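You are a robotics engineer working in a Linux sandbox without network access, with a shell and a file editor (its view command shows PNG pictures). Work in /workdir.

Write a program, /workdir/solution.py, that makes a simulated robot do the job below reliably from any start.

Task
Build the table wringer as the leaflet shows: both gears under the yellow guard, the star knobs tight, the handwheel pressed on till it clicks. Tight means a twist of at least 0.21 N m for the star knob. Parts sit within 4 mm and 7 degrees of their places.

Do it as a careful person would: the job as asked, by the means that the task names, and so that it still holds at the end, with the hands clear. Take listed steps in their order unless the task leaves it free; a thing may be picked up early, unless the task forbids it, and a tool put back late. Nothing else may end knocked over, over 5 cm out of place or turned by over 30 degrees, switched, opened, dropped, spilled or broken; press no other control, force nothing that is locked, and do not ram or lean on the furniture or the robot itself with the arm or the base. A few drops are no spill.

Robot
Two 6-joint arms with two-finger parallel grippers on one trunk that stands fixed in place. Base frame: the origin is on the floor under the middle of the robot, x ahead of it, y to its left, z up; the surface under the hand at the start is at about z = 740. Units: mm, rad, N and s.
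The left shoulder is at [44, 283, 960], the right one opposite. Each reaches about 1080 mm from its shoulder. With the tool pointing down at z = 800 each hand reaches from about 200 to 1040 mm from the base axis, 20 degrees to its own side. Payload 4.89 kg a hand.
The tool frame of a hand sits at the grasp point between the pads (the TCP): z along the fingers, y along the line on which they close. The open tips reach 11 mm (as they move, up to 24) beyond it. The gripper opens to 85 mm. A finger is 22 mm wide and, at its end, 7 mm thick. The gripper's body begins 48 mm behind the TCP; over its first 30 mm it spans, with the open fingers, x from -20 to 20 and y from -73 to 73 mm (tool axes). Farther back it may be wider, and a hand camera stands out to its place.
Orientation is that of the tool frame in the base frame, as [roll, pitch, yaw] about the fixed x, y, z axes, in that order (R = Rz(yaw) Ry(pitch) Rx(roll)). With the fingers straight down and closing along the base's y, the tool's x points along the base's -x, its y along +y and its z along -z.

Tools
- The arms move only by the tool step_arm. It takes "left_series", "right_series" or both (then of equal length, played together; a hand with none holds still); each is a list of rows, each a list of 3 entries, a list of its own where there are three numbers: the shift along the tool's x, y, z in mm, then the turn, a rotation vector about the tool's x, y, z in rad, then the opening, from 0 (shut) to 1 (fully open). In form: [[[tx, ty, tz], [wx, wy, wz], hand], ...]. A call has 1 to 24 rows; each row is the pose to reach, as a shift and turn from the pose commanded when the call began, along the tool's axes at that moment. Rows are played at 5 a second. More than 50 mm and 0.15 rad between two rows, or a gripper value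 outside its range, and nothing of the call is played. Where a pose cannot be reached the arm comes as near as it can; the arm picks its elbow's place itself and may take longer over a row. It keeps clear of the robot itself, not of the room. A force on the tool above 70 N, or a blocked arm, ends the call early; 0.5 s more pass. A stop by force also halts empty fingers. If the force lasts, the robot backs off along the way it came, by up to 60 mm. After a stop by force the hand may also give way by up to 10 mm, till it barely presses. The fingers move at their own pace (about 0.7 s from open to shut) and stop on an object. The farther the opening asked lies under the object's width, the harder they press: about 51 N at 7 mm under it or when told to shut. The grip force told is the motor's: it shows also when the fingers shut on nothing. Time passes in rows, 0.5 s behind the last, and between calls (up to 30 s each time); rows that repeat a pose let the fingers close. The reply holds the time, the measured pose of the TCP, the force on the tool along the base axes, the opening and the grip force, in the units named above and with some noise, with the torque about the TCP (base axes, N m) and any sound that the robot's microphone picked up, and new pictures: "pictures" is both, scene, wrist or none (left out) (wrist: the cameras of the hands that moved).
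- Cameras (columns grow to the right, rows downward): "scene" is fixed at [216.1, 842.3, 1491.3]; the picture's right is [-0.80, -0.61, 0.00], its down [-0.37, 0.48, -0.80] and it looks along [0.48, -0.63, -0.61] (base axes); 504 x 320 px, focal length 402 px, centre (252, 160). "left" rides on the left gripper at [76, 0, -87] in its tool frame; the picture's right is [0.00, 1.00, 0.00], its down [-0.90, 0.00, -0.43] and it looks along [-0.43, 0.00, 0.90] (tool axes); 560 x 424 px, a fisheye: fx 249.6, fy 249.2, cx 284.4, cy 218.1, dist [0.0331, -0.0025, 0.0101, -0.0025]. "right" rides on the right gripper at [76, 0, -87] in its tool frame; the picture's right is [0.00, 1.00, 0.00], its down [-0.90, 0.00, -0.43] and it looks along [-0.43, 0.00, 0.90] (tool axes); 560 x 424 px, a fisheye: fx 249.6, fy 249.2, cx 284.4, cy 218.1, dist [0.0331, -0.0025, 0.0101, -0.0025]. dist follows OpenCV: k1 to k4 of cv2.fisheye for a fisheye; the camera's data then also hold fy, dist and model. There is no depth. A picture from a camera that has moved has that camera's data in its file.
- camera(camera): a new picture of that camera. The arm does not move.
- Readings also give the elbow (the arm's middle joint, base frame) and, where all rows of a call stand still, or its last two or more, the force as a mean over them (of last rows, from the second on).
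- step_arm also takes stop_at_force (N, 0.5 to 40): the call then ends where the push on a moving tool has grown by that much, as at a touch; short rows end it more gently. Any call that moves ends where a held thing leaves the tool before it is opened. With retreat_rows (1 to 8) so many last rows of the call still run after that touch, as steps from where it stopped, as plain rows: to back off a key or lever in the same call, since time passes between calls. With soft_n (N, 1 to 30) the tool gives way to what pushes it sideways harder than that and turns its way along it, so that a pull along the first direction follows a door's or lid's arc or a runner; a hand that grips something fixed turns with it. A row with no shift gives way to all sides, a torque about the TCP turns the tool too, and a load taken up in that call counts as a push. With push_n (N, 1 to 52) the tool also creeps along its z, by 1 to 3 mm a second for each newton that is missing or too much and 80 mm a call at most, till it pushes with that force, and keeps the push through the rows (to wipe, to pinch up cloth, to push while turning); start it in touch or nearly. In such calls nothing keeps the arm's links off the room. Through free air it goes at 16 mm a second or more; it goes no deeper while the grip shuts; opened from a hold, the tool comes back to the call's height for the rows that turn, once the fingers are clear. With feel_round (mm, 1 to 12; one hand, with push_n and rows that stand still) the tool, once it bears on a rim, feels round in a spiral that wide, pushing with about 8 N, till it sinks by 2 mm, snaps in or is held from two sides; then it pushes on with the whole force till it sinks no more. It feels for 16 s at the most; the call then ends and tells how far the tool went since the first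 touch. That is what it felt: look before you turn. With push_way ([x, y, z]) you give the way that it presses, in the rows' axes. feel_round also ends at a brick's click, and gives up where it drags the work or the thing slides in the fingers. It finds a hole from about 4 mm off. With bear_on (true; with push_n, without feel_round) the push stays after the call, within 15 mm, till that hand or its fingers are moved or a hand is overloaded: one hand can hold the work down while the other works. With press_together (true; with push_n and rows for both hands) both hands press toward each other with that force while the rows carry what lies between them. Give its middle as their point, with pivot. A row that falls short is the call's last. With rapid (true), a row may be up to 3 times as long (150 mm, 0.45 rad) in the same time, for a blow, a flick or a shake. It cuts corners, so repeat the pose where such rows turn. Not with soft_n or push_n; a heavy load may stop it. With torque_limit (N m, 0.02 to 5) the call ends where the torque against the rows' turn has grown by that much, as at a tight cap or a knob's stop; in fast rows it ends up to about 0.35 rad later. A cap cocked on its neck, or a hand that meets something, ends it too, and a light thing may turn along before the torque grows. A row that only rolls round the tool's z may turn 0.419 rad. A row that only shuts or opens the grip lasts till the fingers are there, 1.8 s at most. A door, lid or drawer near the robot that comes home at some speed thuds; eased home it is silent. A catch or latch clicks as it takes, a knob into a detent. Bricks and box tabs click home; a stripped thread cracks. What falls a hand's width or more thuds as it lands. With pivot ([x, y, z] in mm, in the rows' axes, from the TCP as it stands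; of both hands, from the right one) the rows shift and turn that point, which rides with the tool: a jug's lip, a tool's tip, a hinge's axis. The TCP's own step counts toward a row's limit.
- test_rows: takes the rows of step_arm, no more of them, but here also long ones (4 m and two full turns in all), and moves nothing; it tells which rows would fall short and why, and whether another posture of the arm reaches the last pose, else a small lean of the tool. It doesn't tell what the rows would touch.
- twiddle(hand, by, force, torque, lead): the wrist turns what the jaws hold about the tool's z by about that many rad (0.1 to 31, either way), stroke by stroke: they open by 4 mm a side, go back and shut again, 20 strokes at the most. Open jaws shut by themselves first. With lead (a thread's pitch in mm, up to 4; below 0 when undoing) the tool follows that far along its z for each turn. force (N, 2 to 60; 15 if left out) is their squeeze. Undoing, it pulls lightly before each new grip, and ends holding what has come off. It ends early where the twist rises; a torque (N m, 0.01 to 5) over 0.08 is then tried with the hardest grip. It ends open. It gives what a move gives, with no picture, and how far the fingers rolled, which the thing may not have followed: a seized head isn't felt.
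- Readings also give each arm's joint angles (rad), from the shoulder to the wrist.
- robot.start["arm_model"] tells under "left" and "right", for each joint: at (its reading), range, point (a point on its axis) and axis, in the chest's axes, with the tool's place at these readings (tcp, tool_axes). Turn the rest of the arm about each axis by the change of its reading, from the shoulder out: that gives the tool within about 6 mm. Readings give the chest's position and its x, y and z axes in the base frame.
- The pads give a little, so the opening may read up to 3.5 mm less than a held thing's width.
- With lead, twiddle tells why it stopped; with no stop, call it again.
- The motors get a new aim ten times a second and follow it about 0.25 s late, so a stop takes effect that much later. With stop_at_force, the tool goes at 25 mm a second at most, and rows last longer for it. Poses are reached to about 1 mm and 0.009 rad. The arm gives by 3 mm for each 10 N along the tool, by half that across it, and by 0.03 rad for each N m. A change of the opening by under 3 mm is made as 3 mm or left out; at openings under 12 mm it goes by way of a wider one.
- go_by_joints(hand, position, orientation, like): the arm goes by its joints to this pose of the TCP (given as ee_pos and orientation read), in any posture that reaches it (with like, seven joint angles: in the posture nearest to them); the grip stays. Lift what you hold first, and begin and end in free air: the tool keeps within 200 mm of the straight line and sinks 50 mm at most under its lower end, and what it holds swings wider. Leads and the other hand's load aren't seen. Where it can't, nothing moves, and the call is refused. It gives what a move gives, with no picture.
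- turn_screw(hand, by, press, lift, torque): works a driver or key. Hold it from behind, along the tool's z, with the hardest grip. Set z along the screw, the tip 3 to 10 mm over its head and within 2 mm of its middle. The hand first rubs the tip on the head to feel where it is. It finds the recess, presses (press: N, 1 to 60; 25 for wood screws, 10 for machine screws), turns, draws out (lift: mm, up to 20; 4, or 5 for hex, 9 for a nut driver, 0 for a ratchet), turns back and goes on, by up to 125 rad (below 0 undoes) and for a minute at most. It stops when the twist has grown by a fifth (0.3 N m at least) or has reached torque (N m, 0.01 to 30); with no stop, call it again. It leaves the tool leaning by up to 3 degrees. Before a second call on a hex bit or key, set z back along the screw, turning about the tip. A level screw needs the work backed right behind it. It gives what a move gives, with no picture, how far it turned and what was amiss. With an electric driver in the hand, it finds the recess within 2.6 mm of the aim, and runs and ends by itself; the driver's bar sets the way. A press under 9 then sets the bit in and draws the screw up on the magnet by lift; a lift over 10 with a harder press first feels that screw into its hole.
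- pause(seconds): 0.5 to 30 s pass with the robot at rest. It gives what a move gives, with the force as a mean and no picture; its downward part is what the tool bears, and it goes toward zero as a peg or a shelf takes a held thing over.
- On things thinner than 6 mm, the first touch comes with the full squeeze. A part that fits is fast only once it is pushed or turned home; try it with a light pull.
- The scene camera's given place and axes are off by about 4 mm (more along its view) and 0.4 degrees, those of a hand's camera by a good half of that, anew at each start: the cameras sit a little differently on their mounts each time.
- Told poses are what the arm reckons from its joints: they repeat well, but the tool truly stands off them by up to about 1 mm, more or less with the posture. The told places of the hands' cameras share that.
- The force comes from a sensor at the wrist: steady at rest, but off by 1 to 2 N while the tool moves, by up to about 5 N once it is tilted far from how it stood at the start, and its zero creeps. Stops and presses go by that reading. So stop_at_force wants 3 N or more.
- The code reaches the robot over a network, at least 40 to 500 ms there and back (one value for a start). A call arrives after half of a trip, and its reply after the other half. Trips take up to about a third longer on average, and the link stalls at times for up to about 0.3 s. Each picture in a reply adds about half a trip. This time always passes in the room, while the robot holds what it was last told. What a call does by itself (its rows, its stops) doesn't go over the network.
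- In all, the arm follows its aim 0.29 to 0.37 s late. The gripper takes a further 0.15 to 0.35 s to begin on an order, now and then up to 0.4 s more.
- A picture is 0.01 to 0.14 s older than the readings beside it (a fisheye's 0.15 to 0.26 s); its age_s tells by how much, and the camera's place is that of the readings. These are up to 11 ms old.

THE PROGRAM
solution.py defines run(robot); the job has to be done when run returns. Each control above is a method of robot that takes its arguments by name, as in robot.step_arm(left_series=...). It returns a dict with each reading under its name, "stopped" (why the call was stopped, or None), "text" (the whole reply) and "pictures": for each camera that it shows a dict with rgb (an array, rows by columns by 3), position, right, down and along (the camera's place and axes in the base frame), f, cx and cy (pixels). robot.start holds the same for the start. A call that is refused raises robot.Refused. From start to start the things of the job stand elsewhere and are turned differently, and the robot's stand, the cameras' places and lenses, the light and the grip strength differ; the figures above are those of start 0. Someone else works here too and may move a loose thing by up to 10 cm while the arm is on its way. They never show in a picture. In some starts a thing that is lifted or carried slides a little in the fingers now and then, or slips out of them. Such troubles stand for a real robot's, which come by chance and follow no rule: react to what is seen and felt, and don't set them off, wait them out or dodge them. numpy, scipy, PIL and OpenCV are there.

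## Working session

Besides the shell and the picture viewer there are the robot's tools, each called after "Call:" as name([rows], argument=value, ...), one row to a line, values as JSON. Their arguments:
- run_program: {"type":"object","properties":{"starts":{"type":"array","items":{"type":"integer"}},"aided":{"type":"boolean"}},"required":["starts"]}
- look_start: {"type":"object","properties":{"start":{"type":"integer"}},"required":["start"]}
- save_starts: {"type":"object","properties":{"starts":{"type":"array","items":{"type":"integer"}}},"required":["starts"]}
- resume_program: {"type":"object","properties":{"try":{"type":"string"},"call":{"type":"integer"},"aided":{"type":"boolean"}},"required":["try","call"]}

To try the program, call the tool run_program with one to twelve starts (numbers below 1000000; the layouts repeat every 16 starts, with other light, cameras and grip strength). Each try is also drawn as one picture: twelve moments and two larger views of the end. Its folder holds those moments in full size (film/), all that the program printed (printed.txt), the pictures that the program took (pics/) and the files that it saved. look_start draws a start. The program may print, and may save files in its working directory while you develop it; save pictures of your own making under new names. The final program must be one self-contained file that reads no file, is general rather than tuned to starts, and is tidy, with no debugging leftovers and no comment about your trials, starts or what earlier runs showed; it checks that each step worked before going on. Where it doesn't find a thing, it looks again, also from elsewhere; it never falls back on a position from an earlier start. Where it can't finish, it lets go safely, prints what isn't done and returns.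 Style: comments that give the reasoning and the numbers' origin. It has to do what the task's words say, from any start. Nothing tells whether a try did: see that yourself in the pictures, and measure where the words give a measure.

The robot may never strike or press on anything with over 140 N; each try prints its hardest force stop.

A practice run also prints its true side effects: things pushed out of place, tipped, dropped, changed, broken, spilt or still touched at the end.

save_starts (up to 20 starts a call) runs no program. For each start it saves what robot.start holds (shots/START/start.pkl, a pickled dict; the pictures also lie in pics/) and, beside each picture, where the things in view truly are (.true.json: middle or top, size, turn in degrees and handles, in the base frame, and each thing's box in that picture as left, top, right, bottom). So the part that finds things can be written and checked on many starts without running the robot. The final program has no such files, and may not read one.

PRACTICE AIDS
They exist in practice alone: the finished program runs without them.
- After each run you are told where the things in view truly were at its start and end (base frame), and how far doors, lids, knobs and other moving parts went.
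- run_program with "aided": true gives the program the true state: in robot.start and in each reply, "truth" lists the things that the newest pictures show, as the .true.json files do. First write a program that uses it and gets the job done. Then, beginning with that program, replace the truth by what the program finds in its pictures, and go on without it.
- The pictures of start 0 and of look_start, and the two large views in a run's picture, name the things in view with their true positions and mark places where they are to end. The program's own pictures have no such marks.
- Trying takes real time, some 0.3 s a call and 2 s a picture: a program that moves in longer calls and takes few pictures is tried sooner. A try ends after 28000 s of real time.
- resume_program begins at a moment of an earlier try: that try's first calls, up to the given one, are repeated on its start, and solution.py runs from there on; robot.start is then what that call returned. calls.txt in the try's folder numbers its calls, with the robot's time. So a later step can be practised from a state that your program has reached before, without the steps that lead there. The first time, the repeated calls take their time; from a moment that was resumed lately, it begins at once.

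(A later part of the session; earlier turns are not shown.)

```bash
cd /workdir/dev; sed -n 1,260p src/85_build.py
```

```text
# ---------------------------------------------------------------- the job

# A part that is lowered into the frame: its seat there, from how high over that it comes, from
# how far in front it comes to that height, and how far it may slide down its slot by itself.
Step = collections.namedtuple("Step", "kind seat rise door drops", defaults=(0, (0,)))
STEPS = ([Step(BRONZE, shift(s * POST_X, 0, SILL), 130, drops=(0, 3, 20, 35, 50, 66)) for s in BOTH]
         + [Step(PAN, shift(0, 0, BASE_TOP), 90, 120),  # in over the legs, between the posts
            Step(CREAM, shift(0, 0, 65), 135), Step(BLUE, shift(0, 0, 101), 100)]
         + [Step(BLACK, shift(s * POST_X, 0, 109), 75, drops=(0, 3, 5)) for s in BOTH]
         + [Step(SPRING, shift(s * POST_X, 0, 129), 55) for s in BOTH]
         + [Step(GUARD, shift(-141, 0, 38), 105),
            Step(BAR, shift(0, 0, POST_TOP), 40, 70)])  # from in front, since it hides the studs
KNOB_STEPS = [Step(KNOB, shift(s * POST_X, -s * STUD_Y, 162), 30) for s in BOTH]
WHEEL_SEAT = shift(149.5, 0, 65)  # against its catch; the click takes it 1.5 mm farther
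WHEEL_SEATS = np.array([WHEEL_SEAT @ turn(angle * DEG * X) for angle in range(-100, 101, 10)])

STROKE = 120 * DEG  # of the hand round a stud
PITCH, THREAD = 1.0, 5.5  # the knob goes down 1 mm a turn, and so far in all
TWIST = 0.36  # N m; 0.21 is asked for, and the wrist's reading is good to about 0.05
OVER_KNOBS, OVER_PINS = 205.0, 110.0  # heights at which the far and the near board are carried


def pinches(end, far):
    """Poses, in a board's frame, of a hand whose shut fingertips press on one end; and prices.

    A hand that grips a board has no room beside the rollers.  Leaning outward, these pass
    the posts; leaning back toward the robot, they reach farther.
    """
    poses, prices = [], []
    for out, back in itertools.product(np.array([50, 42, 35, 28]) * DEG, np.array([0, 12]) * DEG):
        along = np.array([-end * np.sin(out), 0, -np.cos(out)])
        pose = shift(-along * tip_reach(0) - 7 * np.array([-end * np.cos(out), 0, np.sin(out)]))
        pose[:3, :3] = np.c_[-Y, np.cross(along, -Y), along]
        poses.append(shift(end * 100, 8 if far else -8, 4.5) @ turn(back * X) @ pose)
        prices.append(2 * (np.cos(out) - 0.6) + back)
    return np.array(poses), np.array(prices)


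def poke(point, end):
    """Poses of a hand whose shut fingertips press along the frame's x on a point at one end."""
    tip = shift(-10, 0, -tip_reach(0))  # leaning, it is their upper edge that touches
    return np.array([shift(point) @ turn((1 - end) * np.pi / 2 * Z) @ turn(roll * DEG * X)
                     @ turn((180 + 58) * DEG * Y) @ tip for roll in (0, -20, 20, -40, 40)])


def square(frame):
    """A frame's pose, or that turned half round: with +x to the robot's right and +y away from it."""
    return frame if frame[1, 0] < 0 else frame @ turn(np.pi * Z)


class Builder(Hands):
    """The steps of the leaflet."""

    # ---- the frame

    def awkwardness(self, frames):
        """For poses of the frame, how hard the steps at the edge of the arms' reach would be."""
        bare, total = Thing(FRAME.shape, np.eye(4)), 0
        needs = [(step.kind, step.seat @ step.kind.copies, step.rise)
                 for step in STEPS + KNOB_STEPS if step.kind in (PAN, BLUE, GUARD, BAR, KNOB)]
        for kind, seats, rise in needs + [(WHEEL, WHEEL_SEATS, 0)]:
            lying, least = np.vstack([part.pose @ kind.copies for part in self.loose(kind)]), 9
            for grip, arm in itertools.product(kind.holds, self.arms):
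                tools = seats @ grip.pose
                tools = tools[bare.gaps(carry_balls(tools, hand_balls(round(grip.opening)))).min(1) > 1]
                if grip.fits and len(tools):
                    taking = min(3, effort(arm, lying[None] @ grip.pose).min())  # 3 for a stopover
                    leaving = effort(arm, frames[None, :, None] @ shift(rise * Z) @ tools).min(1)
                    least = np.minimum(least, grip.cost + taking + leaving)
            total = total + least
        over = inv(self.frame.pose) @ square(self.frame.pose) @ shift(0, LEG_Y, OVER_KNOBS)
        for arm in self.arms:
            holds, prices = pinches(arm.sense, True)
            total += (effort(arm, frames[None, :, None] @ over @ holds) + prices).min(1, initial=9)
        return total

    def station(self):
        """Where the frame is best built up, and the loose parts that are in the way of that."""
        now = self.frame.pose
        straight = yaw_of(now) - yaw_of(square(now)) - np.pi / 2
        poses = np.array([now] + [on_table(x, y, yaw) for x in np.arange(760, 960, 10)
                                  for y in np.arange(-150, 200, 25) for yaw in (straight, yaw_of(now))])
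        costs = self.awkwardness(poses) + norm(poses[:, :3, 3] - now[:3, 3]) / 300
        costs[1:] += 1  # for the trouble of moving it at all
        others, best = self.besides(self.frame), (np.inf, now, [])
        gaps_now = np.array([self.frame.gaps(thing.balls).min() for thing in others])
        movable = np.array([thing in self.loose() and not thing.kind.rest for thing in others])
        at_rollers = carry_balls(np.array([roller.pose @ CREAM.holds[0].pose for roller in self.loose(CREAM) + self.loose(BLUE)]),
                                 hand_balls(round(CREAM.holds[0].opening)))  # room for the hand that takes them
        for i in np.argsort(costs):
            if costs[i] >= best[0]:
                break
            swept = [Thing(FRAME.shape, pose) for pose in between(now, poses[i], 30)]
            gaps = np.array([min(frame.gaps(thing.balls).min() for frame in swept) for thing in others])
            met = gaps < np.minimum(gaps_now - 1, np.where(movable, 15, 5))
            cost = costs[i] + met.sum() + min(3, nearness(swept[-1].gaps(at_rollers)))
            if np.all(movable[met]) and cost < best[0]:
                best = cost, poses[i], list(itertools.compress(others, met))
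        return best[1:]

    def leg_grip(self, arm, frames):
        """The tool's best pose, in the frame, for holding the near leg on an arm's side while it moves."""
        end = arm.sense
        upright = inv(self.frame.pose) @ square(self.frame.pose)
        options = []
        # Each of these clears the frame and the other hand, since it comes from outside.
        for lean, side in itertools.product((15, 30, 45), (20, 40)):
            tool = (upright @ shift(end * LEG_X, -LEG_Y, 58) @ turn((90 + end * side) * DEG * Z)
                    @ turn(-lean * DEG * Y) @ DOWN @ shift(-12 * Z))
            tools = np.vstack([frames @ tool, frames[[0, -1]] @ tool @ shift(-50 * Z)])
            if effort(arm, tools) < np.inf:
                gap = self.gaps(arm, arm.joints(tools), 40, [self.frame], alone=True).min()
                options.append((effort(arm, tools) + max(0, 1 - gap / 15) * 4 + (gap < TIGHT) * 100, tool))
        cost, tool = min(options, key=lambda option: option[0], default=(np.inf, None))
        if cost >= 100:
            raise Trouble("the hands cannot get at the frame's legs")
        return tool

    def bring_frame(self):
        """Slides the bare frame, by its two near legs, to where all its seats are within reach."""
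        goal, in_the_way = self.station()
        if norm(twist(inv(goal) @ self.frame.pose)) < 0.01:
            return
        for part in in_the_way:
            swept = [Thing(FRAME.shape, pose) for pose in between(self.frame.pose, goal, 30)]
            move = self.choose([part], *self.free_spots(part, swept), UP, fitting=False)
            if not move:
                raise Trouble(f"a {part.kind.name} is in the frame's way")
            self.take(move)
            self.set_down(move.arm, move.goal)
        frames = np.vstack([[self.frame.pose], between(self.frame.pose, goal, 30)])
        holds = [self.leg_grip(arm, frames) for arm in self.arms]
        for arm, hold in zip(self.arms, holds):
            arm.asked = 35
            self.travel(arm, self.frame.pose @ hold @ shift(-50 * Z))
        self.sight_frame([arm.look() for arm in self.arms], 3)
        start = self.frame.pose
        try:
            if not self.both([between(arm.pose, start @ hold, count=4) for arm, hold in zip(self.arms, holds)],
                             35, stop_at_force=12):
                raise Trouble("the fingers met something at the frame's legs")
            self.both([[arm.pose] for arm in self.arms], 0)
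            if not all(arm.holds() for arm in self.arms):
                raise Trouble("the fingers missed the frame's legs")
            if not self.both([between(start, goal, 10, 0.03) @ hold for hold in holds], 0):
                self.place_frame(on_table(*(self.left.pose @ inv(holds[0]))[:2, 3], yaw_of(start)))
                raise Trouble("the frame did not slide along")
            self.place_frame(goal)
        finally:
            self.both([[arm.pose] for arm in self.arms], 35)
            self.both([between(arm.pose, arm.pose @ shift(-50 * Z), count=3) for arm in self.arms], 35)
        self.sight_frame([arm.look() for arm in self.arms], 5)

    # ---- parts that go in from above

    def bring_over(self, arm, place, offset):
        """Carries a part to an offset from its place in the frame, and measures both there."""
        self.travel(arm, shift(offset) @ self.frame.pose @ place @ inv(arm.in_hand))
        view = arm.look()
        self.sight_load(arm, view)
        self.sight_frame([view])

    def slide_in(self, arm, place, offset, slack):
        """Moves a part from an offset straight to its place; says whether it got within the slack."""
        goal, way = self.frame.pose @ place, -offset / norm(offset)
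        tool = goal @ inv(arm.in_hand)

        def to_go():
            return (goal[:3, 3] - arm.load.pose[:3, 3]) @ way

        arm.line(shift(offset) @ tool)
        arm.line(shift(offset + 6 * way) @ tool)  # after a short move the tool stands truest
        arm.line(shift(1.5 * way) @ tool, 10, stop_at_force=10)
        for _ in range(4):  # it bears on a rim or rubs: feel for the way in, then go on straight
            before = to_go()
            if before < slack or not arm.holds():
                break
            arm.push(way, 10, 2, feel_round=4)
            if to_go() > before - 1.5:
                break
            if to_go() > slack:
                arm.line(shift((to_go() + 1.5) * way) @ arm.pose, 10, stop_at_force=10)
        if not arm.holds():
            raise Trouble(f"the {arm.load.kind.name} slipped out of the hand")
        if to_go() < slack:
            return True
        arm.line(shift(-way * (norm(offset) - to_go())) @ arm.pose, 10)
        return False

    def enter(self, arm, place, offset, door=0 * Z, slack=2.5):
        """Brings a held part to its place in the frame, measuring anew whenever it does not go in."""
        for _ in range(3):
            self.bring_over(arm, place, offset + door)
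            if self.slide_in(arm, place, offset, slack):
                return
            arm.line(shift(door) @ arm.pose)
        raise Trouble(f"the {arm.load.kind.name} does not go in")

    def check_seat(self, part, seat, views):
        """Sees that a part which was let go sits on its seat, and counts it as built in."""
        part.seat = seat
        self.place_frame(self.frame.pose)
        pose, found = fit(part.shape, part.pose, views, [2, 2, 2, 0.01, 0.01, 0.01], (5, 3, 2, 1.5),
                          self.besides(part))

    def insert(self, step):
        drops = np.repeat(step.drops, len(step.kind.copies))
        goals = np.array([shift(drop * Z) @ self.frame.pose @ step.seat @ copy
                          for drop in step.drops for copy in step.kind.copies])
        door = -step.door * square(self.frame.pose)[:3, 1]
        ways = np.repeat(way_through(step.rise * Z, step.rise * Z + door)[:, None], len(goals), 1)
        ways[..., 2, 3] = np.maximum(0, ways[..., 2, 3] - drops)
        move = self.fetch(step.kind, goals, drops / 40, ways)
        place = inv(self.frame.pose) @ move.goal
        drop = place[2, 3] - step.seat[2, 3]
        self.enter(move.arm, place, (step.rise - drop) * Z, door)
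        self.let_go(move.arm)
        self.check_seat(move.part, shift(-drop * Z) @ place, [move.arm.look()])

    # ---- the star knobs

    def fit_knob(self, step):
        seat = self.frame.pose @ step.seat
        way = np.vstack([way_through(step.rise * Z),
                         [about(seat[:3, 3], turn(-angle * Z)) for angle in np.linspace(0, STROKE, 5)]])
        move = self.fetch(KNOB, seat @ KNOB.copies, 0, way)
        arm, knob = move.arm, move.part
        place = inv(self.frame.pose) @ move.goal
        self.enter(arm, shift(THREAD * Z) @ place, (step.rise - THREAD) * Z)
        arm.push(-Z, 6)  # so that the thread takes
        arm.load, knob.seat = None, place
        try:
            self.tighten(arm, knob.pose[:3, 3])
        finally:
            self.let_go(arm)
        self.check_seat(knob, place, [arm.look()])

    def tighten(self, arm, axis):
        """Screws a knob down by strokes round its stud; unlike the wrist's roll, they allow a leaning hand."""
        first, turned, running = arm.pose, 0.0, []

        def tool(angle):
            sunk = min(THREAD, turned * PITCH / (2 * np.pi))
            return shift(-sunk * Z) @ about(axis, turn(-angle * Z)) @ first

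        def torque():
            return arm.moment[2] + np.cross((arm.pose[:3, 3] - axis) / 1000, arm.force)[2]

        def stroke(opening, angles):
            arm.asked = opening
            if not arm.play([arm.pose] + [tool(angle) for angle in angles], rapid=True):
                raise Trouble(f"the hand was stopped at the star knob: {arm.stopped}")

        angles = np.linspace(0, STROKE, 7)
        for _ in range(32):  # 18 strokes bring it down
            stroke(KNOB_WIDTH - 2, [*angles[1:], STROKE])  # so light a grip slips before harm is done
            turned += STROKE
            running.append(torque())
```

```bash
cd /workdir/dev; sed -n 260,500p src/85_build.py; cat dbg.py; cat build.sh
```

```text
            running.append(torque())
            stroke(KNOB_WIDTH + 10, angles[-2::-1])
            if running[-1] > np.median(running) + 0.13 or len(running) > 21:
                arm.play([arm.pose] * 3)
                zero = torque()
                arm.grip(0)
                for _ in range(14):
                    arm.play([about(axis, turn(-0.025 * Z)) @ arm.pose] * 3)
                    if torque() - zero >= TWIST:
                        return
                stroke(KNOB_WIDTH + 10, [0])
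        raise Trouble("the star knob does not get tight")

    # ---- the feed boards

    def pinch_for(self, arm, spots, seat, far):
        """For poses of a board, the best way for an arm to pinch it there and at its seat, and the cost."""
        def cost(pose, hold, height):
            tools = np.vstack([way_through(height * Z), way_through(20 * (arm.sense * pose[:3, 0] + Z))]) @ pose @ hold
            if effort(arm, tools) == np.inf:
                return np.inf
            return effort(arm, tools) + nearness(self.gaps(arm, arm.joints(tools), 0, self.loose(BOARD), alone=True))

        holds, prices = pinches(arm.sense, far)
        prices += [cost(seat, hold, (OVER_KNOBS if far else OVER_PINS) - LEG_TOP) for hold in holds]
        costs = np.array([[price + cost(spot, hold, 60) for hold, price in zip(holds, prices)] for spot in spots])
        return holds[costs.argmin(1)], costs.min(1)

    def lay_on_rest(self, seat, far):
        """Brings a board to the rollers' rest, now empty, where both hands get at its ends."""
        rest = square(self.rest.pose)
        for board in self.loose(BOARD):
            if norm(board.pose[:2, 3] - rest[:2, 3]) < 60:  # left there by an earlier try
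                return board
        # A board lies firmly on two neighbouring ribs of each rail; these pairs are 32.5 mm apart.
        spots = np.array([rest @ shift(0, (a + b) / 2, 13.5) @ turn(np.arctan2(b - a, 138) * Z) @ shift(along * X)
                          for a, b in itertools.product((-32.5, 0, 32.5), repeat=2) for along in (-22, 0, 22)])
        prices = (norm(spots[:, :3, 3] - rest[:3, 3]) / 100
                  + sum(self.pinch_for(arm, spots, seat, far)[1] for arm in self.arms))
        move = self.fetch(BOARD, (spots[:, None] @ BOARD.copies).reshape(-1, 4, 4), np.repeat(prices, 2), UP)
        self.set_down(move.arm, move.goal)
        return move.part

    def fit_board(self, far):
        seat = square(self.frame.pose) @ shift(0, LEG_Y if far else -LEG_Y, LEG_TOP)
        board = self.lay_on_rest(seat, far)
        board.pose = square(board.pose)
        holds = [self.pinch_for(arm, [board.pose], seat, far)[0][0] for arm in self.arms]
        seat, height = inv(self.frame.pose) @ seat, OVER_KNOBS if far else OVER_PINS
        for arm, hold in sorted(zip(self.arms, holds), key=lambda pair: pair[0].pose[2, 3]):
            arm.asked = 0
            self.travel(arm, board.pose @ shift(arm.sense * 20, 0, 20) @ hold)
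        board.pose, found = fit(board.shape, board.pose, [arm.look() for arm in self.arms],
                                [3, 3, 1, 0.002, 0.002, 0.03], (8, 6, 4, 3, 2, 1.5), self.besides(board))
        if found < LIKELY:
            raise Trouble("the feed board is not where it was put")
        pair = Pair(self, board, holds)
        try:
            pair.close()
            pair.carry(self.frame.pose @ seat @ shift(0, 2 if far else -2, 32), height)
            pair.thread(seat)
        except Trouble:
            pair.put_back(height)
            raise
        finally:
            pair.open()
        self.check_seat(board, seat, [arm.look() for arm in self.arms])
        for arm in self.arms:
            self.park(arm)

    # ---- the handwheel

    def hang_wheel(self):
        """Slides the wheel onto its shaft; turned by 50 degrees or so, the hand clears the post."""
        out = self.frame.pose[:3, 0]
        move = self.fetch(WHEEL, self.frame.pose @ WHEEL_SEATS, 0, way_through(45 * out))
        place = inv(self.frame.pose) @ move.goal
        for arm in self.arms:
            arm.clicks = 0
        self.enter(move.arm, place, 28 * out, 17 * out, slack=4)
        self.let_go(move.arm)
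        self.check_seat(move.part, place, [move.arm.look()])

    def touch(self, arm, point, end):
        """Brings an arm's shut fingertips, along the frame's x, against a point at one end of it."""
        out, shut = end * self.frame.pose[:3, 0], Grip(np.eye(4), 0, 0, False, 0)
        cost, tool = self.access(arm, None, shut, shift(12 * out) @ self.frame.pose @ poke(point, end), 0,
                                 way_through(30 * out))
        if tool is None:
            raise Trouble("the hands cannot get at both ends of the frame")
        arm.asked = 0
        self.travel(arm, shift(30 * out) @ tool)
        arm.line(tool)
        if arm.line(shift(-18 * out) @ tool, 4, stop_at_force=5):
            arm.line(shift(30 * out) @ tool)
            raise Trouble("the fingertips did not meet the wringer")

    def press_wheel(self):
        """One hand backs the frame, which would slide at about 40 N; the other presses on the hub."""
        out = self.frame.pose[:3, 0]
        backing, pressing = self.arms if out[1] < 0 else self.arms[::-1]
        if any(arm.clicks for arm in self.arms):
            return
        self.park(backing)
        self.touch(pressing, carry(WHEEL_SEAT, 6.7 * X), 1)
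        try:
            self.touch(backing, (-157.5, 0, 32), -1)
            for force in (16, 23, 30, 37, 44, 51):
                pressing.push(-out, force)
                if pressing.clicks:
                    return
            raise Trouble("the handwheel does not click")
        finally:
            for arm, end in (pressing, 1), (backing, -1):
                arm.line(shift(40 * end * out) @ arm.pose)

    # ---- all of it

    def attempt(self, job):
        """Does one step.  After a mishap it frees the hands, looks over the table and tries again."""
        for number in range(5):
            try:
                if number:
                    self.free_hands()
                    if self.area:
                        self.recheck()
                job()
                return True
            except (Trouble, self.robot.Refused) as trouble:
                print("Trouble:", trouble)
        return False

    def jobs(self):
        return ([("finding the parts", self.survey), ("placing the frame", self.bring_frame)]
                + [(step.kind.name, functools.partial(self.insert, step)) for step in STEPS]
                + [(step.kind.name, functools.partial(self.fit_knob, step)) for step in KNOB_STEPS]
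                + [("far feed board", functools.partial(self.fit_board, True)),
                   ("near feed board", functools.partial(self.fit_board, False)),
                   ("handwheel", self.hang_wheel), ("pressing the handwheel on", self.press_wheel)])


class Pair:
    """Both hands, with a board between their shut fingertips."""

    def __init__(self, bench, board, holds):
        self.bench, self.arms, self.board = bench, bench.arms, board
        self.start, self.holds = board.pose, holds
        self.in_hands = [inv(hold) for hold in holds]
        self.holes = [arm.sense * LEG_X * X for arm in self.arms]

    def points(self):
        """Where the board's two holes are, each by the reckoning of the arm next to it."""
        return np.array([carry(arm.pose @ in_hand, hole)
                         for arm, in_hand, hole in zip(self.arms, self.in_hands, self.holes)])

    def pressing(self):
        left, right = self.points()
        return abs(norm(right - left) - 2 * LEG_X) < 8 and all(
            arm.sense * arm.force @ unit(right - left) > 5 for arm in self.arms)

    def press(self, ways):
        self.bench.both(ways, 0, press_together=True, push_n=12)

    def close(self):
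        self.bench.both([between(arm.pose, self.start @ shift(arm.sense * 4 * X) @ hold, count=3)
                         for arm, hold in zip(self.arms, self.holds)], 0)
        for _ in range(2):  # a call closes the hands by some 7 mm each
            self.press([[arm.pose] * 2 for arm in self.arms])
        if not self.pressing():
            raise Trouble("the hands did not meet the feed board")

    def move(self, targets, step=25.0):
        """Takes the two holes to two points, with the hands moving as one body."""
        now = self.points()
        start = shift(now.mean(0))
        end = shift(targets.mean(0)) @ turn(np.cross(unit(now[1] - now[0]), unit(targets[1] - targets[0])))
        way = between(start, end, step, 0.05)
        self.press([np.vstack([way, [end]]) @ inv(start) @ arm.pose for arm in self.arms])
        self.board.pose = self.arms[0].pose @ self.in_hands[0]
        if not self.pressing():
            raise Trouble("the feed board fell from between the hands")

    def carry(self, goal, height):
        """Up to a height over the table, across, and down to a pose."""
        targets = carry(goal, np.array(self.holes))
        for points in self.points(), targets:
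            self.move(np.c_[points[:, :2], [TABLE + height] * 2])
            self.sight()
        self.move(targets)

    def sight(self):
        """Measures, for each hand, how the board lies before it; gives the pictures."""
        views, others = [arm.look() for arm in self.arms], self.bench.besides(self.board)
        for i, (arm, view) in enumerate(zip(self.arms, views)):
            guess = arm.pose @ self.in_hands[i]
            pose, found = fit(self.board.shape, guess, [view], [1.5, 1.5, 1.5, 0.05, 0.02, 0.02],
                              (6, 4, 3, 2, 1.5), others, axes=guess @ shift(arm.sense * 90, 0, 4))
            if found >= PRESENT:
                self.in_hands[i], self.board.pose = inv(arm.pose) @ pose, pose
        return views

    def thread(self, seat):
        """Lowers the board over the pins of its two legs."""
        for nudge in (0, 0), (0, 1.5), (0, -1.5), (1.5, 0), (-1.5, 0):
            pins = []
            for view, hole in zip(self.sight(), self.holes):
                self.bench.sight_frame([view])
                pins.append(carry(self.bench.frame.pose @ seat, hole + [*nudge, 0]))
            pins = np.array(pins)
            self.move(pins + 16 * Z)
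            self.move(pins + 14 * Z)  # the pins stand 11 mm high
            before = [arm.force[2] for arm in self.arms]
            self.move(pins + 7 * Z, 3)
            if all(arm.force[2] - zero < 4 for arm, zero in zip(self.arms, before)):
                self.move(pins - Z, 3)
                return
            self.move(pins + 32 * Z)
        raise Trouble("the feed board does not go over its pins")

    def put_back(self, height):
        if self.pressing():
            self.carry(self.start, height)
        self.board.pose = self.start

    def open(self):
        left, right = self.points()
        self.bench.both([between(arm.pose, shift(18 * (arm.sense * unit(right - left) + Z)) @ arm.pose, count=3)
                         for arm in self.arms], 0)


def run(robot):
    builder = Builder(robot)
    jobs = builder.jobs()
    while jobs and builder.attempt(jobs[0][1]):
        print("Done:", jobs.pop(0)[0])
    builder.attempt(builder.free_hands)
    if jobs:
        print("Not done:", ", ".join(name for name, _ in jobs))

# ======================= development hooks (not part of the final program)
import pickle,sys,time,traceback
NAMES={'black pressure block':BLACK,'drip pan':PAN,'star knob':KNOB,'red spring':SPRING,'yellow gear guard':GUARD,'blue roller':BLUE,'bronze bearing block':BRONZE,'top bar':BAR,'feed board':BOARD,'cream roller':CREAM,'wringer frame':FRAME}
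KINDS={k.name:k for k in list(NAMES.values())+[WHEEL]}
np.set_printoptions(precision=2,suppress=True,linewidth=200)
def from_truth(t):
    k=NAMES[t['name']]; yaw=t['yaw']*DEG-(np.pi/2 if 'roller' in t['name'] else 0)
    P=on_table(*t['centre'][:2],yaw,k.rest); return Part(k,P@shift(-k.shape.middle*[1,1,0]))
def six(T): s=twist(T); return np.r_[s[:3],s[3:]/DEG].round(1).tolist()
ROOM=[]; TR=[None]
def log(*a):
    if TR[0] is None: TR[0]=open('trace.txt','w')
    print(*a,file=TR[0],flush=True)
class Logged:
    def __init__(s,r): s.r=r; s.start=r.start; s.n=0; s.t=0; s.Refused=r.Refused; s.truth=r.start.get('truth')
    def __getattr__(s,k):
        f=getattr(s.r,k)
        def g(**a):
            s.n+=1; o=f(**a); s.t=o.get('t',s.t); s.truth=o.get('truth',s.truth)
            if k=='camera': return o
            sides=[x for x in('left','right') if x+'_series' in a or a.get('hand')==x]
            opt=' '.join(f'{x[0]}{len(v)}' if 'series' in x else f'{x}={v}' for x,v in a.items() if x!='push_way')
            fr=sys._getframe(1); names=[]
            while fr and len(names)<2:
                if fr.f_code.co_name not in('play_together','play','line','both','press','w'): names.append(fr.f_code.co_name)
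                fr=fr.f_back
            extra={x:v for x,v in o.items() if not x.startswith(('left_','right_','left joint','right joint','chest','pictures','truth','text','stopped','taken')) and x!='t'}
            log(f"  {s.n} t={s.t} {'<'.join(names)} {opt} "+' '.join(f"p={o[x+'_ee_pos']} f={o[x+'_contact_force']} o={o[x+'_opening']} g={o[x+'_gripper_force']}"+(f" m={o[x+'_moment']}" if 'tighten' in names else '') for x in sides)+(f" STOP={str(o.get('stopped'))[:150]}" if o.get('stopped') else '')+(f' EXTRA={extra}' if extra else ''))
            return o
        return g
VIEWLOG=[]
_look=Arm.look
def look(arm):
    v=_look(arm); v.call=arm.robot.n
    VIEWLOG.append(dict(call=v.call,side=arm.side,tool=v.tool,opening=v.opening,mount=arm.mount,load=arm.load.kind.name if arm.load else None,in_hand=arm.in_hand,things=[(t.kind.name,t.pose) for t in ROOM[0].things if isinstance(t,Part)] if ROOM else []))
    pickle.dump(VIEWLOG,open('views.pkl','wb')); return v
Arm.look=look
_fit=fit
def fit(shape,pose,views,*a,**k):
    P,f=_fit(shape,pose,views,*a,**k); who=sys._getframe(1).f_code.co_name
    if who not in('<genexpr>','best_fit') and ROOM:
        log(f" FIT {who} {[x.name for x in KINDS.values() if x.shape is shape][0]} {[v.call for v in views]} {f:.2f} d={six(inv(pose)@P)}")
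    return P,f
def wrap(cls,name,after):
    f=getattr(cls,name)
    def w(s,*a,**k):
        r=f(s,*a,**k); after(s,r,*a); return r
    setattr(cls,name,w)
def _move(s,m,*a):
    if m: T=m.goal@inv(m.part.pose@turn(m.grip.skew*Z))@m.part.pose@m.tool; log(f" MOVE {m.part.kind.name} {m.arm.side} cost {m.cost:.1f} from {six(m.part.pose)} to {six(m.goal)} leans {np.degrees(np.arccos(-(m.part.pose@m.tool)[2,2])):.0f} {np.degrees(np.arccos(-T[2,2])):.0f} skew {m.grip.skew/DEG:.0f}")
_take=Hands.take
def take(s,m): _move(s,m); return _take(s,m)
Hands.take=take
wrap(Bench,'find',lambda s,r,k,v:log(f' FOUND {k.name} {six(r)} views {len(v)}'))
wrap(Builder,'station',lambda s,r:log(f' STATION {six(s.frame.pose)} -> {six(r[0])} clear {[p.kind.name for p in r[1]]}'))
wrap(Builder,'slide_in',lambda s,r,arm,place,*a:log(f' SLIDE {arm.load.kind.name} {r} {six(inv(s.frame.pose@place)@arm.load.pose)}'))
def _seat(s,r,part,*a):
    for t in s.robot.truth or []:
        if NAMES.get(t['name'],WHEEL if t['name']=='red handwheel' else None) is part.kind and norm(t['centre']-part.middle)<60: log(f" TRUTH {t['name']} {carry(inv(s.frame.pose),np.array(t['centre']))-carry(part.seat,part.shape.middle)} tilt {t['tilt']}")
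wrap(Builder,'check_seat',_seat)
class _P(pickle.Pickler):
    def persistent_id(s,o):
        if isinstance(o,type) and globals().get(o.__name__) is o: return 'c'+o.__name__
        if isinstance(o,Kind): return 'k'+o.name
        if isinstance(o,Logged): return 'robot'
        for k in KINDS.values():
            if o is k.shape: return 's'+k.name
def checkpoint(room):
    with open(f'state{room.robot.n}.pkl','wb') as f: _P(f).dump(room)
def restore(robot,run,n):
    robot=Logged(robot); robot.n=n
    class U(pickle.Unpickler):
        def persistent_load(s,i): return robot if i=='robot' else globals()[i[1:]] if i[0]=='c' else KINDS[i[1:]] if i[0]=='k' else KINDS[i[1:]].shape
    room=U(open(f'/workdir/runs/{run}/state{n}.pkl','rb')).load(); ROOM.append(room); return room
_init=Trouble.__init__
def _tinit(s,*a): _init(s,*a); log('TROUBLE',*a)
Trouble.__init__=_tinit
RESUME=None; LAST=99
def run(robot):
    if RESUME: b=restore(robot,*RESUME)
    else: b=Builder(Logged(robot)); b.done=0; ROOM.append(b)
    jobs=b.jobs(); t0=time.process_time()
    while b.done<min(LAST,len(jobs)):
        log('JOB',b.done,jobs[b.done][0],'call',b.robot.n,'t',b.robot.t,'cpu',round(time.process_time()-t0)); checkpoint(b)
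        if not b.attempt(jobs[b.done][1]): print('Not done:',jobs[b.done][0],'call',b.robot.n); break
        b.done+=1
    b.attempt(b.free_hands); print('jobs done',b.done,'of',len(jobs))
#!/bin/bash
# usage: build.sh [extra files...]  -> /workdir/solution.py and dev/lib.py
cd /workdir/dev; cat src/*.py > lib.py; cat src/*.py "$@" > ../solution.py; python -m py_compile ../solution.py && wc -l ../solution.py
```

```bash
cd /workdir/dev; ls ../runs | tail; cat tr.py vw.py; python tr.py 025_start0 200 300 220
```

```text
024_start26
024_start27
024_start28
024_start29
024_start30
024_start31
025_start0
025_start13
025_start2
025_start5
# tr.py run first last : the calls in a range, compactly
import sys,re
a,b=int(sys.argv[2]),int(sys.argv[3]); n=0; w=int(sys.argv[4]) if len(sys.argv)>4 else 250
for l in open(f'/workdir/runs/{sys.argv[1]}/trace.txt'):
    m=re.match(r'  (\d+) t=',l)
    if m: n=int(m[1])
    if a<=n<=b:
        l=l.strip().replace(', ',' ').replace('press_together=True push_n=','PT').replace('stop_at_force=','sf').replace('STOP=stopped in ','STOP ').replace('the force on the tool changed by as much as was asked','force').replace(' the commanded pose','')
        l=re.sub(r'; now lies.*?( EXTRA|$)',r'\1',l); l=re.sub(r' g=\S+','',l) if len(sys.argv)<6 else l
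        print(l[:w])
# offline access to logged views of a run:  V=views('012_start13'); draw(V[i],[(shape,pose)])
import sys,pickle,glob,json; sys.path.insert(0,'/workdir')
from solution import *
from PIL import Image
class FakeArm: pass
def views(run):
    L=pickle.load(open(f'/workdir/runs/{run}/views.pkl','rb'))
    fs=[f for f in sorted(glob.glob(f'/workdir/runs/{run}/pics/*.png'),key=lambda f:int(f.split('/')[-1].split('_')[0])) if 'scene' not in f][-len(L):]
    out=[]
    for l,f in zip(L,fs):
        j=json.load(open(f[:-3]+'json')); j['rgb']=np.array(Image.open(f).convert('RGB'))
        a=FakeArm(); a.pose=l['tool']; a.opening=l['opening']; a.mount=l['mount']; a.side=l['side']
        v=View(j,a); v.log=l; v.call=l['call']; v.file=f; out.append(v)
    return out
def draw(v,items=(),z=2,rot=True,g=.8):
    a=cv2.resize((255*(v.rgb/255.)**g).astype(np.uint8),None,fx=z,fy=z,interpolation=cv2.INTER_CUBIC)
    for sh,P in items:
        s=sh.outline(carry(inv(P),v.eye)); px=(v.pixels(carry(P,sh.points[s]))+.5)*z-.5
        for p in px.round().astype(int):
            if 0<=p[0]<a.shape[1] and 0<=p[1]<a.shape[0]: a[p[1],p[0]]=(255,0,255)
    return a[::-1,::-1] if rot else a
def grid(ims,n):
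    h=max(i.shape[0] for i in ims); w=max(i.shape[1] for i in ims)
    W=np.zeros((h*((len(ims)+n-1)//n),w*n,3),np.uint8)
    for k,i in enumerate(ims): W[h*(k//n):h*(k//n)+i.shape[0],w*(k%n):w*(k%n)+i.shape[1]]=i if i.ndim==3 else i[...,None]
    return W
def save(a,n='a'): Image.fromarray(np.ascontiguousarray(a)).save(f'/workdir/view/{n}.png')
if __name__=='__main__':
    V=views(sys.argv[1]); cs=[int(c) for c in sys.argv[2].split(',')] if len(sys.argv)>2 else [v.call for v in V]
    print([v.call for v in V]); z=float(sys.argv[3]) if len(sys.argv)>3 else 1
    ims=[]
    for v in V:
        if v.call in cs:
            a=draw(v,[(KINDS[n].shape,P) for n,P in v.log['things']] if len(sys.argv)>4 else [],z).copy(); cv2.putText(a,str(v.call),(5,20),0,.7,(255,255,0),2); ims.append(a)
    save(grid(ims,int(3.4/z)))
200 t=400.7 let_go<insert l4 p=[803.0 -100.4 958.8] f=[0.0 0.0 1.3] o=29.7
FIT check_seat spring [201] 0.66 d=[-1.1 -0.6 -0.7 -0.0 -0.0 -0.0]
TRUTH red spring [-0.66 -1.19 -1.71] tilt 1
JOB 11 guard call 201 t 400.7 cpu 51
MOVE guard left cost 1.9 from [1034.8 341.7 739.8 -0.0 -0.0 133.8] to [886.4 334.7 740.0 -0.0 -0.0 -120.0] leans 30 30 skew 0
202 t=405.3 travel<take l15 p=[1008.6 368.1 880.4] f=[-0.3 -0.8 2.3] o=63.7
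FIT take guard [203] 0.48 d=[-0.7 0.3 0.2 0.0 -0.0 0.2]
204 t=406.6 take<take l3 p=[1024.7 351.4 847.4] f=[-0.1 -0.4 2.1] o=63.7
205 t=408.3 take<take l2 sf10 p=[1032.8 342.7 825.4] f=[0.5 -0.4 1.6] o=63.7
206 t=410.3 grip<take l1 p=[1032.8 342.8 825.5] f=[0.6 -0.3 1.7] o=52.0
207 t=411.5 take<take l3 p=[1033.0 343.0 865.7] f=[1.0 -0.5 1.5] o=52.0
208 t=415.2 travel<set_down l15 p=[884.9 332.6 865.9] f=[0.2 0.7 0.6] o=52.0
FIT sight_load guard [209] 0.36 d=[0.5 1.1 0.7 0.3 -0.4 0.2]
210 t=416.4 lower<set_down l2 p=[885.0 332.8 836.4] f=[-0.1 0.6 0.5] o=52.0
211 t=417.9 lower<set_down l4 sf5 p=[884.3 332.4 825.4] f=[-0.3 1.4 1.5] o=52.0 STOP row 4 (left hand): force
212 t=419.2 grip<let_go l1 p=[884.3 332.4 825.4] f=[-0.3 1.1 0.9] o=63.7
213 t=420.6 let_go<set_down l4 p=[867.0 304.2 881.7] f=[-0.4 0.8 0.0] o=63.7
MOVE guard left cost 0.8 from [886.0 334.7 740.0 -0.0 -0.0 -120.0] to [843.2 153.8 778.3 -0.2 -0.0 -92.3] leans 20 20 skew 0
214 t=423.8 travel<take l8 p=[900.0 358.3 886.9] f=[0.7 -0.3 0.4] o=63.7
FIT take guard [215] 0.78 d=[-0.0 0.1 -0.0 0.0 0.0 -0.7]
216 t=425.8 take<take l2 p=[893.8 346.9 850.4] f=[0.6 -0.9 0.3] o=63.7
217 t=427.4 take<take l2 sf10 p=[888.5 339.0 826.3] f=[0.9 -0.4 0.6] o=63.7
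218 t=429.7 grip<take l1 p=[888.6 339.1 826.3] f=[0.3 -1.0 0.7] o=52.0
219 t=430.7 take<take l2 p=[888.1 338.5 865.8] f=[0.1 -1.0 -0.2] o=52.0
220 t=432.8 travel<bring_over l7 p=[842.9 159.2 969.3] f=[0.6 -1.2 0.5] o=52.0
FIT sight_load guard [221] 0.48 d=[0.3 0.0 -0.1 0.0 -0.3 -0.0]
FIT sight_frame frame [221] 0.74 d=[-2.2 1.5 0.2 -0.0 0.0 -0.0]
222 t=433.9 slide_in<enter l1 p=[845.6 161.0 969.8] f=[0.4 -0.5 0.7] o=52.0
223 t=434.7 slide_in<enter l1 p=[845.5 161.2 963.8] f=[0.3 -1.3 0.2] o=52.0
224 t=437.2 slide_in<enter l11 sf10 p=[845.5 161.9 931.4] f=[0.7 -0.6 2.6] o=52.0 STOP row 5 (left hand): force
225 t=454.4 push<slide_in l2 push_n=10 feel_round=4 p=[844.4 161.9 931.2] f=[0.4 -2.1 8.3] o=52.0 EXTRA={'the left tool went since the first touch': [-0.9 0.5 -0.3]}
226 t=455.8 slide_in<enter l4 p=[843.8 161.9 965.8] f=[0.1 -0.5 0.6] o=52.0
SLIDE guard False [-0.1 -1.9 100.8 -0.2 -0.3 1.1]
227 t=456.7 enter<insert l1 p=[843.9 161.9 965.4] f=[0.3 -0.5 0.7] o=52.0
228 t=457.5 travel<bring_over l1 p=[845.2 160.7 969.6] f=[0.6 -1.2 0.4] o=52.0
FIT sight_load guard [229] 0.47 d=[0.1 0.1 -0.4 0.0 -0.2 -0.0]
FIT sight_frame frame [229] 0.75 d=[-0.1 1.0 -0.2 0.0 0.0 0.1]
230 t=458.6 slide_in<enter l1 p=[846.3 161.3 970.9] f=[0.3 -0.6 1.0] o=52.0
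231 t=459.5 slide_in<enter l1 p=[845.5 160.4 965.6] f=[0.6 -0.6 1.2] o=52.0
232 t=462.0 slide_in<enter l11 sf10 p=[845.8 160.8 931.9] f=[0.8 -0.1 2.3] o=52.0 STOP row 6 (left hand): force
233 t=479.3 push<slide_in l2 push_n=10 feel_round=4 p=[847.9 162.5 931.7] f=[3.5 5.1 8.9] o=52.0 EXTRA={'the left tool went since the first touch': [2.4 1.4 0.0]}
234 t=480.7 slide_in<enter l4 p=[846.2 160.2 967.3] f=[0.5 -1.2 0.0] o=52.0
SLIDE guard False [0.5 -0.7 101.1 -0.4 0.1 -2.2]
235 t=481.5 enter<insert l1 p=[846.2 160.2 967.3] f=[0.4 -1.1 0.1] o=52.0
236 t=482.4 travel<bring_over l1 p=[846.2 160.8 970.8] f=[0.9 -1.0 0.9] o=52.0
FIT sight_load guard [237] 0.40 d=[2.4 0.1 0.7 0.0 -1.8 -0.0]
FIT sight_frame frame [237] 0.68 d=[-2.0 1.3 -0.5 0.0 0.0 0.4]
238 t=483.5 slide_in<enter l1 p=[846.0 161.8 970.4] f=[0.6 -0.4 0.8] o=52.0
239 t=484.4 slide_in<enter l1 p=[846.4 161.9 964.4] f=[0.2 -0.2 1.0] o=52.0
240 t=486.8 slide_in<enter l11 sf10 p=[846.2 162.2 932.0] f=[0.1 0.0 1.4] o=52.0 STOP row 5 (left hand): force
241 t=504.0 push<slide_in l2 push_n=10 feel_round=4 p=[843.8 159.8 932.0] f=[5.3 3.8 9.8] o=52.0 EXTRA={'the left tool went since the first touch': [-2.6 -2.6 0.0]}
242 t=505.5 slide_in<enter l4 p=[841.9 157.9 965.0] f=[0.2 -0.3 0.7] o=52.0
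SLIDE guard False [4.3 -4.2 99.7 0.1 0.1 -1.2]
243 t=506.3 enter<insert l1 p=[841.8 157.9 965.1] f=[0.1 -0.3 1.0] o=52.0
TROUBLE the guard does not go in
244 t=508.6 travel<free_hands l8 p=[887.3 338.2 867.2] f=[0.2 -0.6 0.6] o=52.0
245 t=509.6 lower<free_hands l2 p=[887.9 339.0 839.5] f=[0.8 -0.4 0.9] o=44.4 STOP row 2 (left hand): the held thing left the tool; is now the measured one
246 t=511.1 lower<free_hands l4 sf5 p=[888.5 338.1 823.3] f=[0.8 -0.8 0.8] o=44.4
247 t=512.3 grip<let_go l1 p=[888.5 338.1 823.3] f=[0.7 -0.6 0.4] o=56.4
248 t=513.7 let_go<free_hands l4 p=[897.6 354.6 884.9] f=[0.0 -0.6 0.2] o=56.4
249 t=516.6 travel<park l11 p=[518.5 500.4 1038.1] f=[0.1 0.5 0.4] o=56.4
250 t=519.8 travel<views_from l8 p=[830.7 481.7 1029.8] f=[-0.3 -0.3 0.6] o=85.1
252 t=522.3 travel<views_from l9 p=[790.8 169.1 1029.2] f=[0.3 0.0 0.2] o=85.1
254 t=526.1 travel<park l11 p=[519.5 498.7 1038.6] f=[0.1 -0.2 0.5] o=85.1
255 t=528.5 travel<views_from r8 p=[830.4 -479.5 1029.4] f=[0.8 -1.3 0.4] o=85.1
257 t=531.0 travel<views_from r9 p=[791.0 -170.2 1030.4] f=[0.2 -1.6 0.7] o=85.1
259 t=538.3 travel<park r11 p=[520.2 -500.4 1039.7] f=[0.6 -0.1 0.7] o=85.1
260 t=541.4 travel<views_from l11 p=[762.3 205.7 898.9] f=[0.1 0.7 2.1] o=85.1
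262 t=543.3 travel<views_from l6 p=[809.7 222.0 917.1] f=[0.1 -0.1 0.8] o=85.1
264 t=550.7 travel<views_from l10 p=[638.8 559.8 1028.7] f=[0.7 -0.1 0.5] o=85.1
266 t=553.8 travel<views_from l7 p=[660.2 301.0 1029.4] f=[0.3 -0.4 0.4] o=85.1
268 t=555.5 travel<views_from l5 p=[849.5 319.7 1031.1] f=[0.2 -0.4 0.7] o=85.1
270 t=557.9 travel<views_from l8 p=[679.4 39.8 1029.2] f=[-0.1 0.9 -0.3] o=85.1
272 t=561.4 travel<park l13 p=[518.6 500.1 1039.4] f=[0.1 -0.1 0.8] o=85.1
273 t=562.9 travel<views_from r3 p=[640.7 -560.9 1028.7] f=[0.3 -1.2 0.0] o=85.1
275 t=565.2 travel<views_from r7 p=[659.3 -299.4 1030.7] f=[0.2 -1.3 0.3] o=85.1
277 t=567.0 travel<views_from r5 p=[849.9 -320.2 1030.0] f=[0.5 -0.6 0.4] o=85.1
279 t=569.4 travel<views_from r8 p=[680.6 -39.0 1029.6] f=[0.7 -0.8 0.6] o=85.1
281 t=577.8 travel<park r13 p=[517.9 -499.3 1041.2] f=[1.0 -0.7 0.3] o=85.1
282 t=580.7 travel<views_from l11 p=[717.4 166.0 898.5] f=[-0.2 1.3 1.8] o=85.1
284 t=583.6 travel<park l11 p=[520.4 500.5 1039.1] f=[-0.2 -0.4 0.5] o=85.1
285 t=588.3 travel<views_from r19 p=[730.8 123.9 897.9] f=[2.2 -0.7 0.3] o=85.1
TROUBLE no guard was found
287 t=597.1 travel<park r19 p=[520.6 -500.3 1039.9] f=[0.9 -0.6 0.0] o=85.1
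288 t=599.5 travel<views_from l8 p=[830.8 480.2 1028.2] f=[-0.6 -0.1 0.7] o=85.1
290 t=602.1 travel<views_from l9 p=[790.4 170.2 1030.6] f=[0.1 0.7 0.1] o=85.1
292 t=605.9 travel<park l11 p=[519.2 498.4 1039.8] f=[0.5 0.4 0.0] o=85.1
293 t=608.2 travel<views_from r8 p=[830.1 -478.9 1028.9] f=[0.0 -1.1 0.3] o=85.1
295 t=610.8 travel<views_from r9 p=[790.9 -169.6 1030.9] f=[0.0 -1.7 -0.2] o=85.1
297 t=617.3 travel<park r11 p=[520.2 -500.7 1039.9] f=[1.5 -0.8 0.6] o=85.1
298 t=620.2 travel<views_from l11 p=[763.1 206.0 899.1] f=[0.5 1.6 1.9] o=85.1
300 t=622.1 travel<views_from l6 p=[810.2 222.9 917.6] f=[0.0 0.1 1.7] o=85.1
```

```bash
cd /workdir/dev; python vw.py 025_start0 203,209,215,221,237,260,261,263 1.1 o >/dev/null; python tr.py 025_start0 0 70 200 | grep -v "^[0-9]"; grep -i "guard" ../runs/025_start0/*.txt | grep -v trace | head
```

```text
JOB 0 finding the parts call 0 t 0 cpu 0
FOUND frame [875.8 23.7 741.1 -0.0 -0.1 -99.9] views 4
FIT calibrate frame [13 15 17 19 21 23] 0.46 d=[0.8 -2.8 -0.8 -0.1 0.1 0.5]
FIT calibrate frame [13 15 17 19 21 23] 0.65 d=[-0.5 -0.0 -0.1 -0.1 -0.1 -0.5]
FIT calibrate frame [27 29 31 33 35 37] 0.51 d=[-1.2 -0.3 2.8 -0.1 0.0 0.5]
FIT calibrate frame [27 29 31 33 35 37] 0.74 d=[0.8 0.2 -0.2 0.1 -0.0 -0.2]
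FOUND blue roller [635.9 6.1 766.1 0.0 0.0 -88.6] views 16
FOUND cream roller [701.3 8.1 766.0 -0.0 -0.0 -88.9] views 16
FOUND feed board [905.6 -361.1 750.8 0.0 0.0 13.1] views 16
FOUND feed board [884.6 -273.1 751.3 0.0 0.0 13.0] views 16
FOUND handwheel [701.9 -195.5 793.0 -0.0 -0.0 -88.2] views 16
FOUND top bar [813.8 554.1 740.6 -0.0 -0.0 109.4] views 16
FOUND guard [1034.8 341.7 739.8 -0.0 -0.0 133.8] views 16
FOUND spring [881.5 269.2 739.8 -0.0 -0.0 -3.8] views 16
FOUND spring [682.3 396.9 739.9 0.0 -0.0 0.6] views 16
FOUND bronze block [650.7 351.7 740.7 0.0 -0.0 91.6] views 16
FOUND bronze block [935.7 237.7 739.9 -0.0 -0.0 26.8] views 16
FOUND black block [654.0 -281.0 739.8 0.0 -0.0 96.1] views 16
FOUND black block [607.9 -162.4 740.5 -0.0 -0.0 3.3] views 20
FOUND star knob [813.5 260.0 740.2 0.0 -0.0 -4.5] views 20
FOUND star knob [648.4 204.1 740.4 0.0 0.0 48.7] views 20
FOUND drip pan [846.7 374.3 739.5 -0.0 0.0 0.1] views 20
JOB 1 placing the frame call 46 t 101.3 cpu 32
STATION [872.9 24.3 742.8 -0.1 0.1 -99.7] -> [830.0 25.0 740.0 0.0 0.0 -90.0] clear []
FIT sight_frame frame [49 50] 0.58 d=[-0.1 0.2 -1.7 -0.0 -0.0 -0.4]
FIT sight_frame frame [56 57] 0.44 d=[1.3 5.6 0.6 0.0 -0.0 -1.0]
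JOB 2 bronze block call 57 t 121.8 cpu 34
MOVE bronze block left cost 3.9 from [650.7 351.7 740.7 0.0 -0.0 91.6] to [837.6 138.7 842.5 -0.0 0.0 89.0] leans 10 10 skew 0
FIT take bronze block [60] 0.86 d=[1.1 -0.4 0.1 -0.0 -0.0 0.1]
FIT sight_load bronze block [66] 0.71 d=[-0.6 2.5 -1.8 1.3 0.0 0.0]
FIT sight_frame frame [66] 0.53 d=[2.9 2.7 1.2 0.0 -0.0 -1.8]
../runs/025_start0/printed.txt:Trouble: the guard does not go in
../runs/025_start0/printed.txt:Trouble: no guard was found
../runs/025_start0/printed.txt:Trouble: no guard was found
../runs/025_start0/printed.txt:Trouble: no guard was found
../runs/025_start0/printed.txt:Trouble: no guard was found
../runs/025_start0/printed.txt:Not done: guard call 388
```

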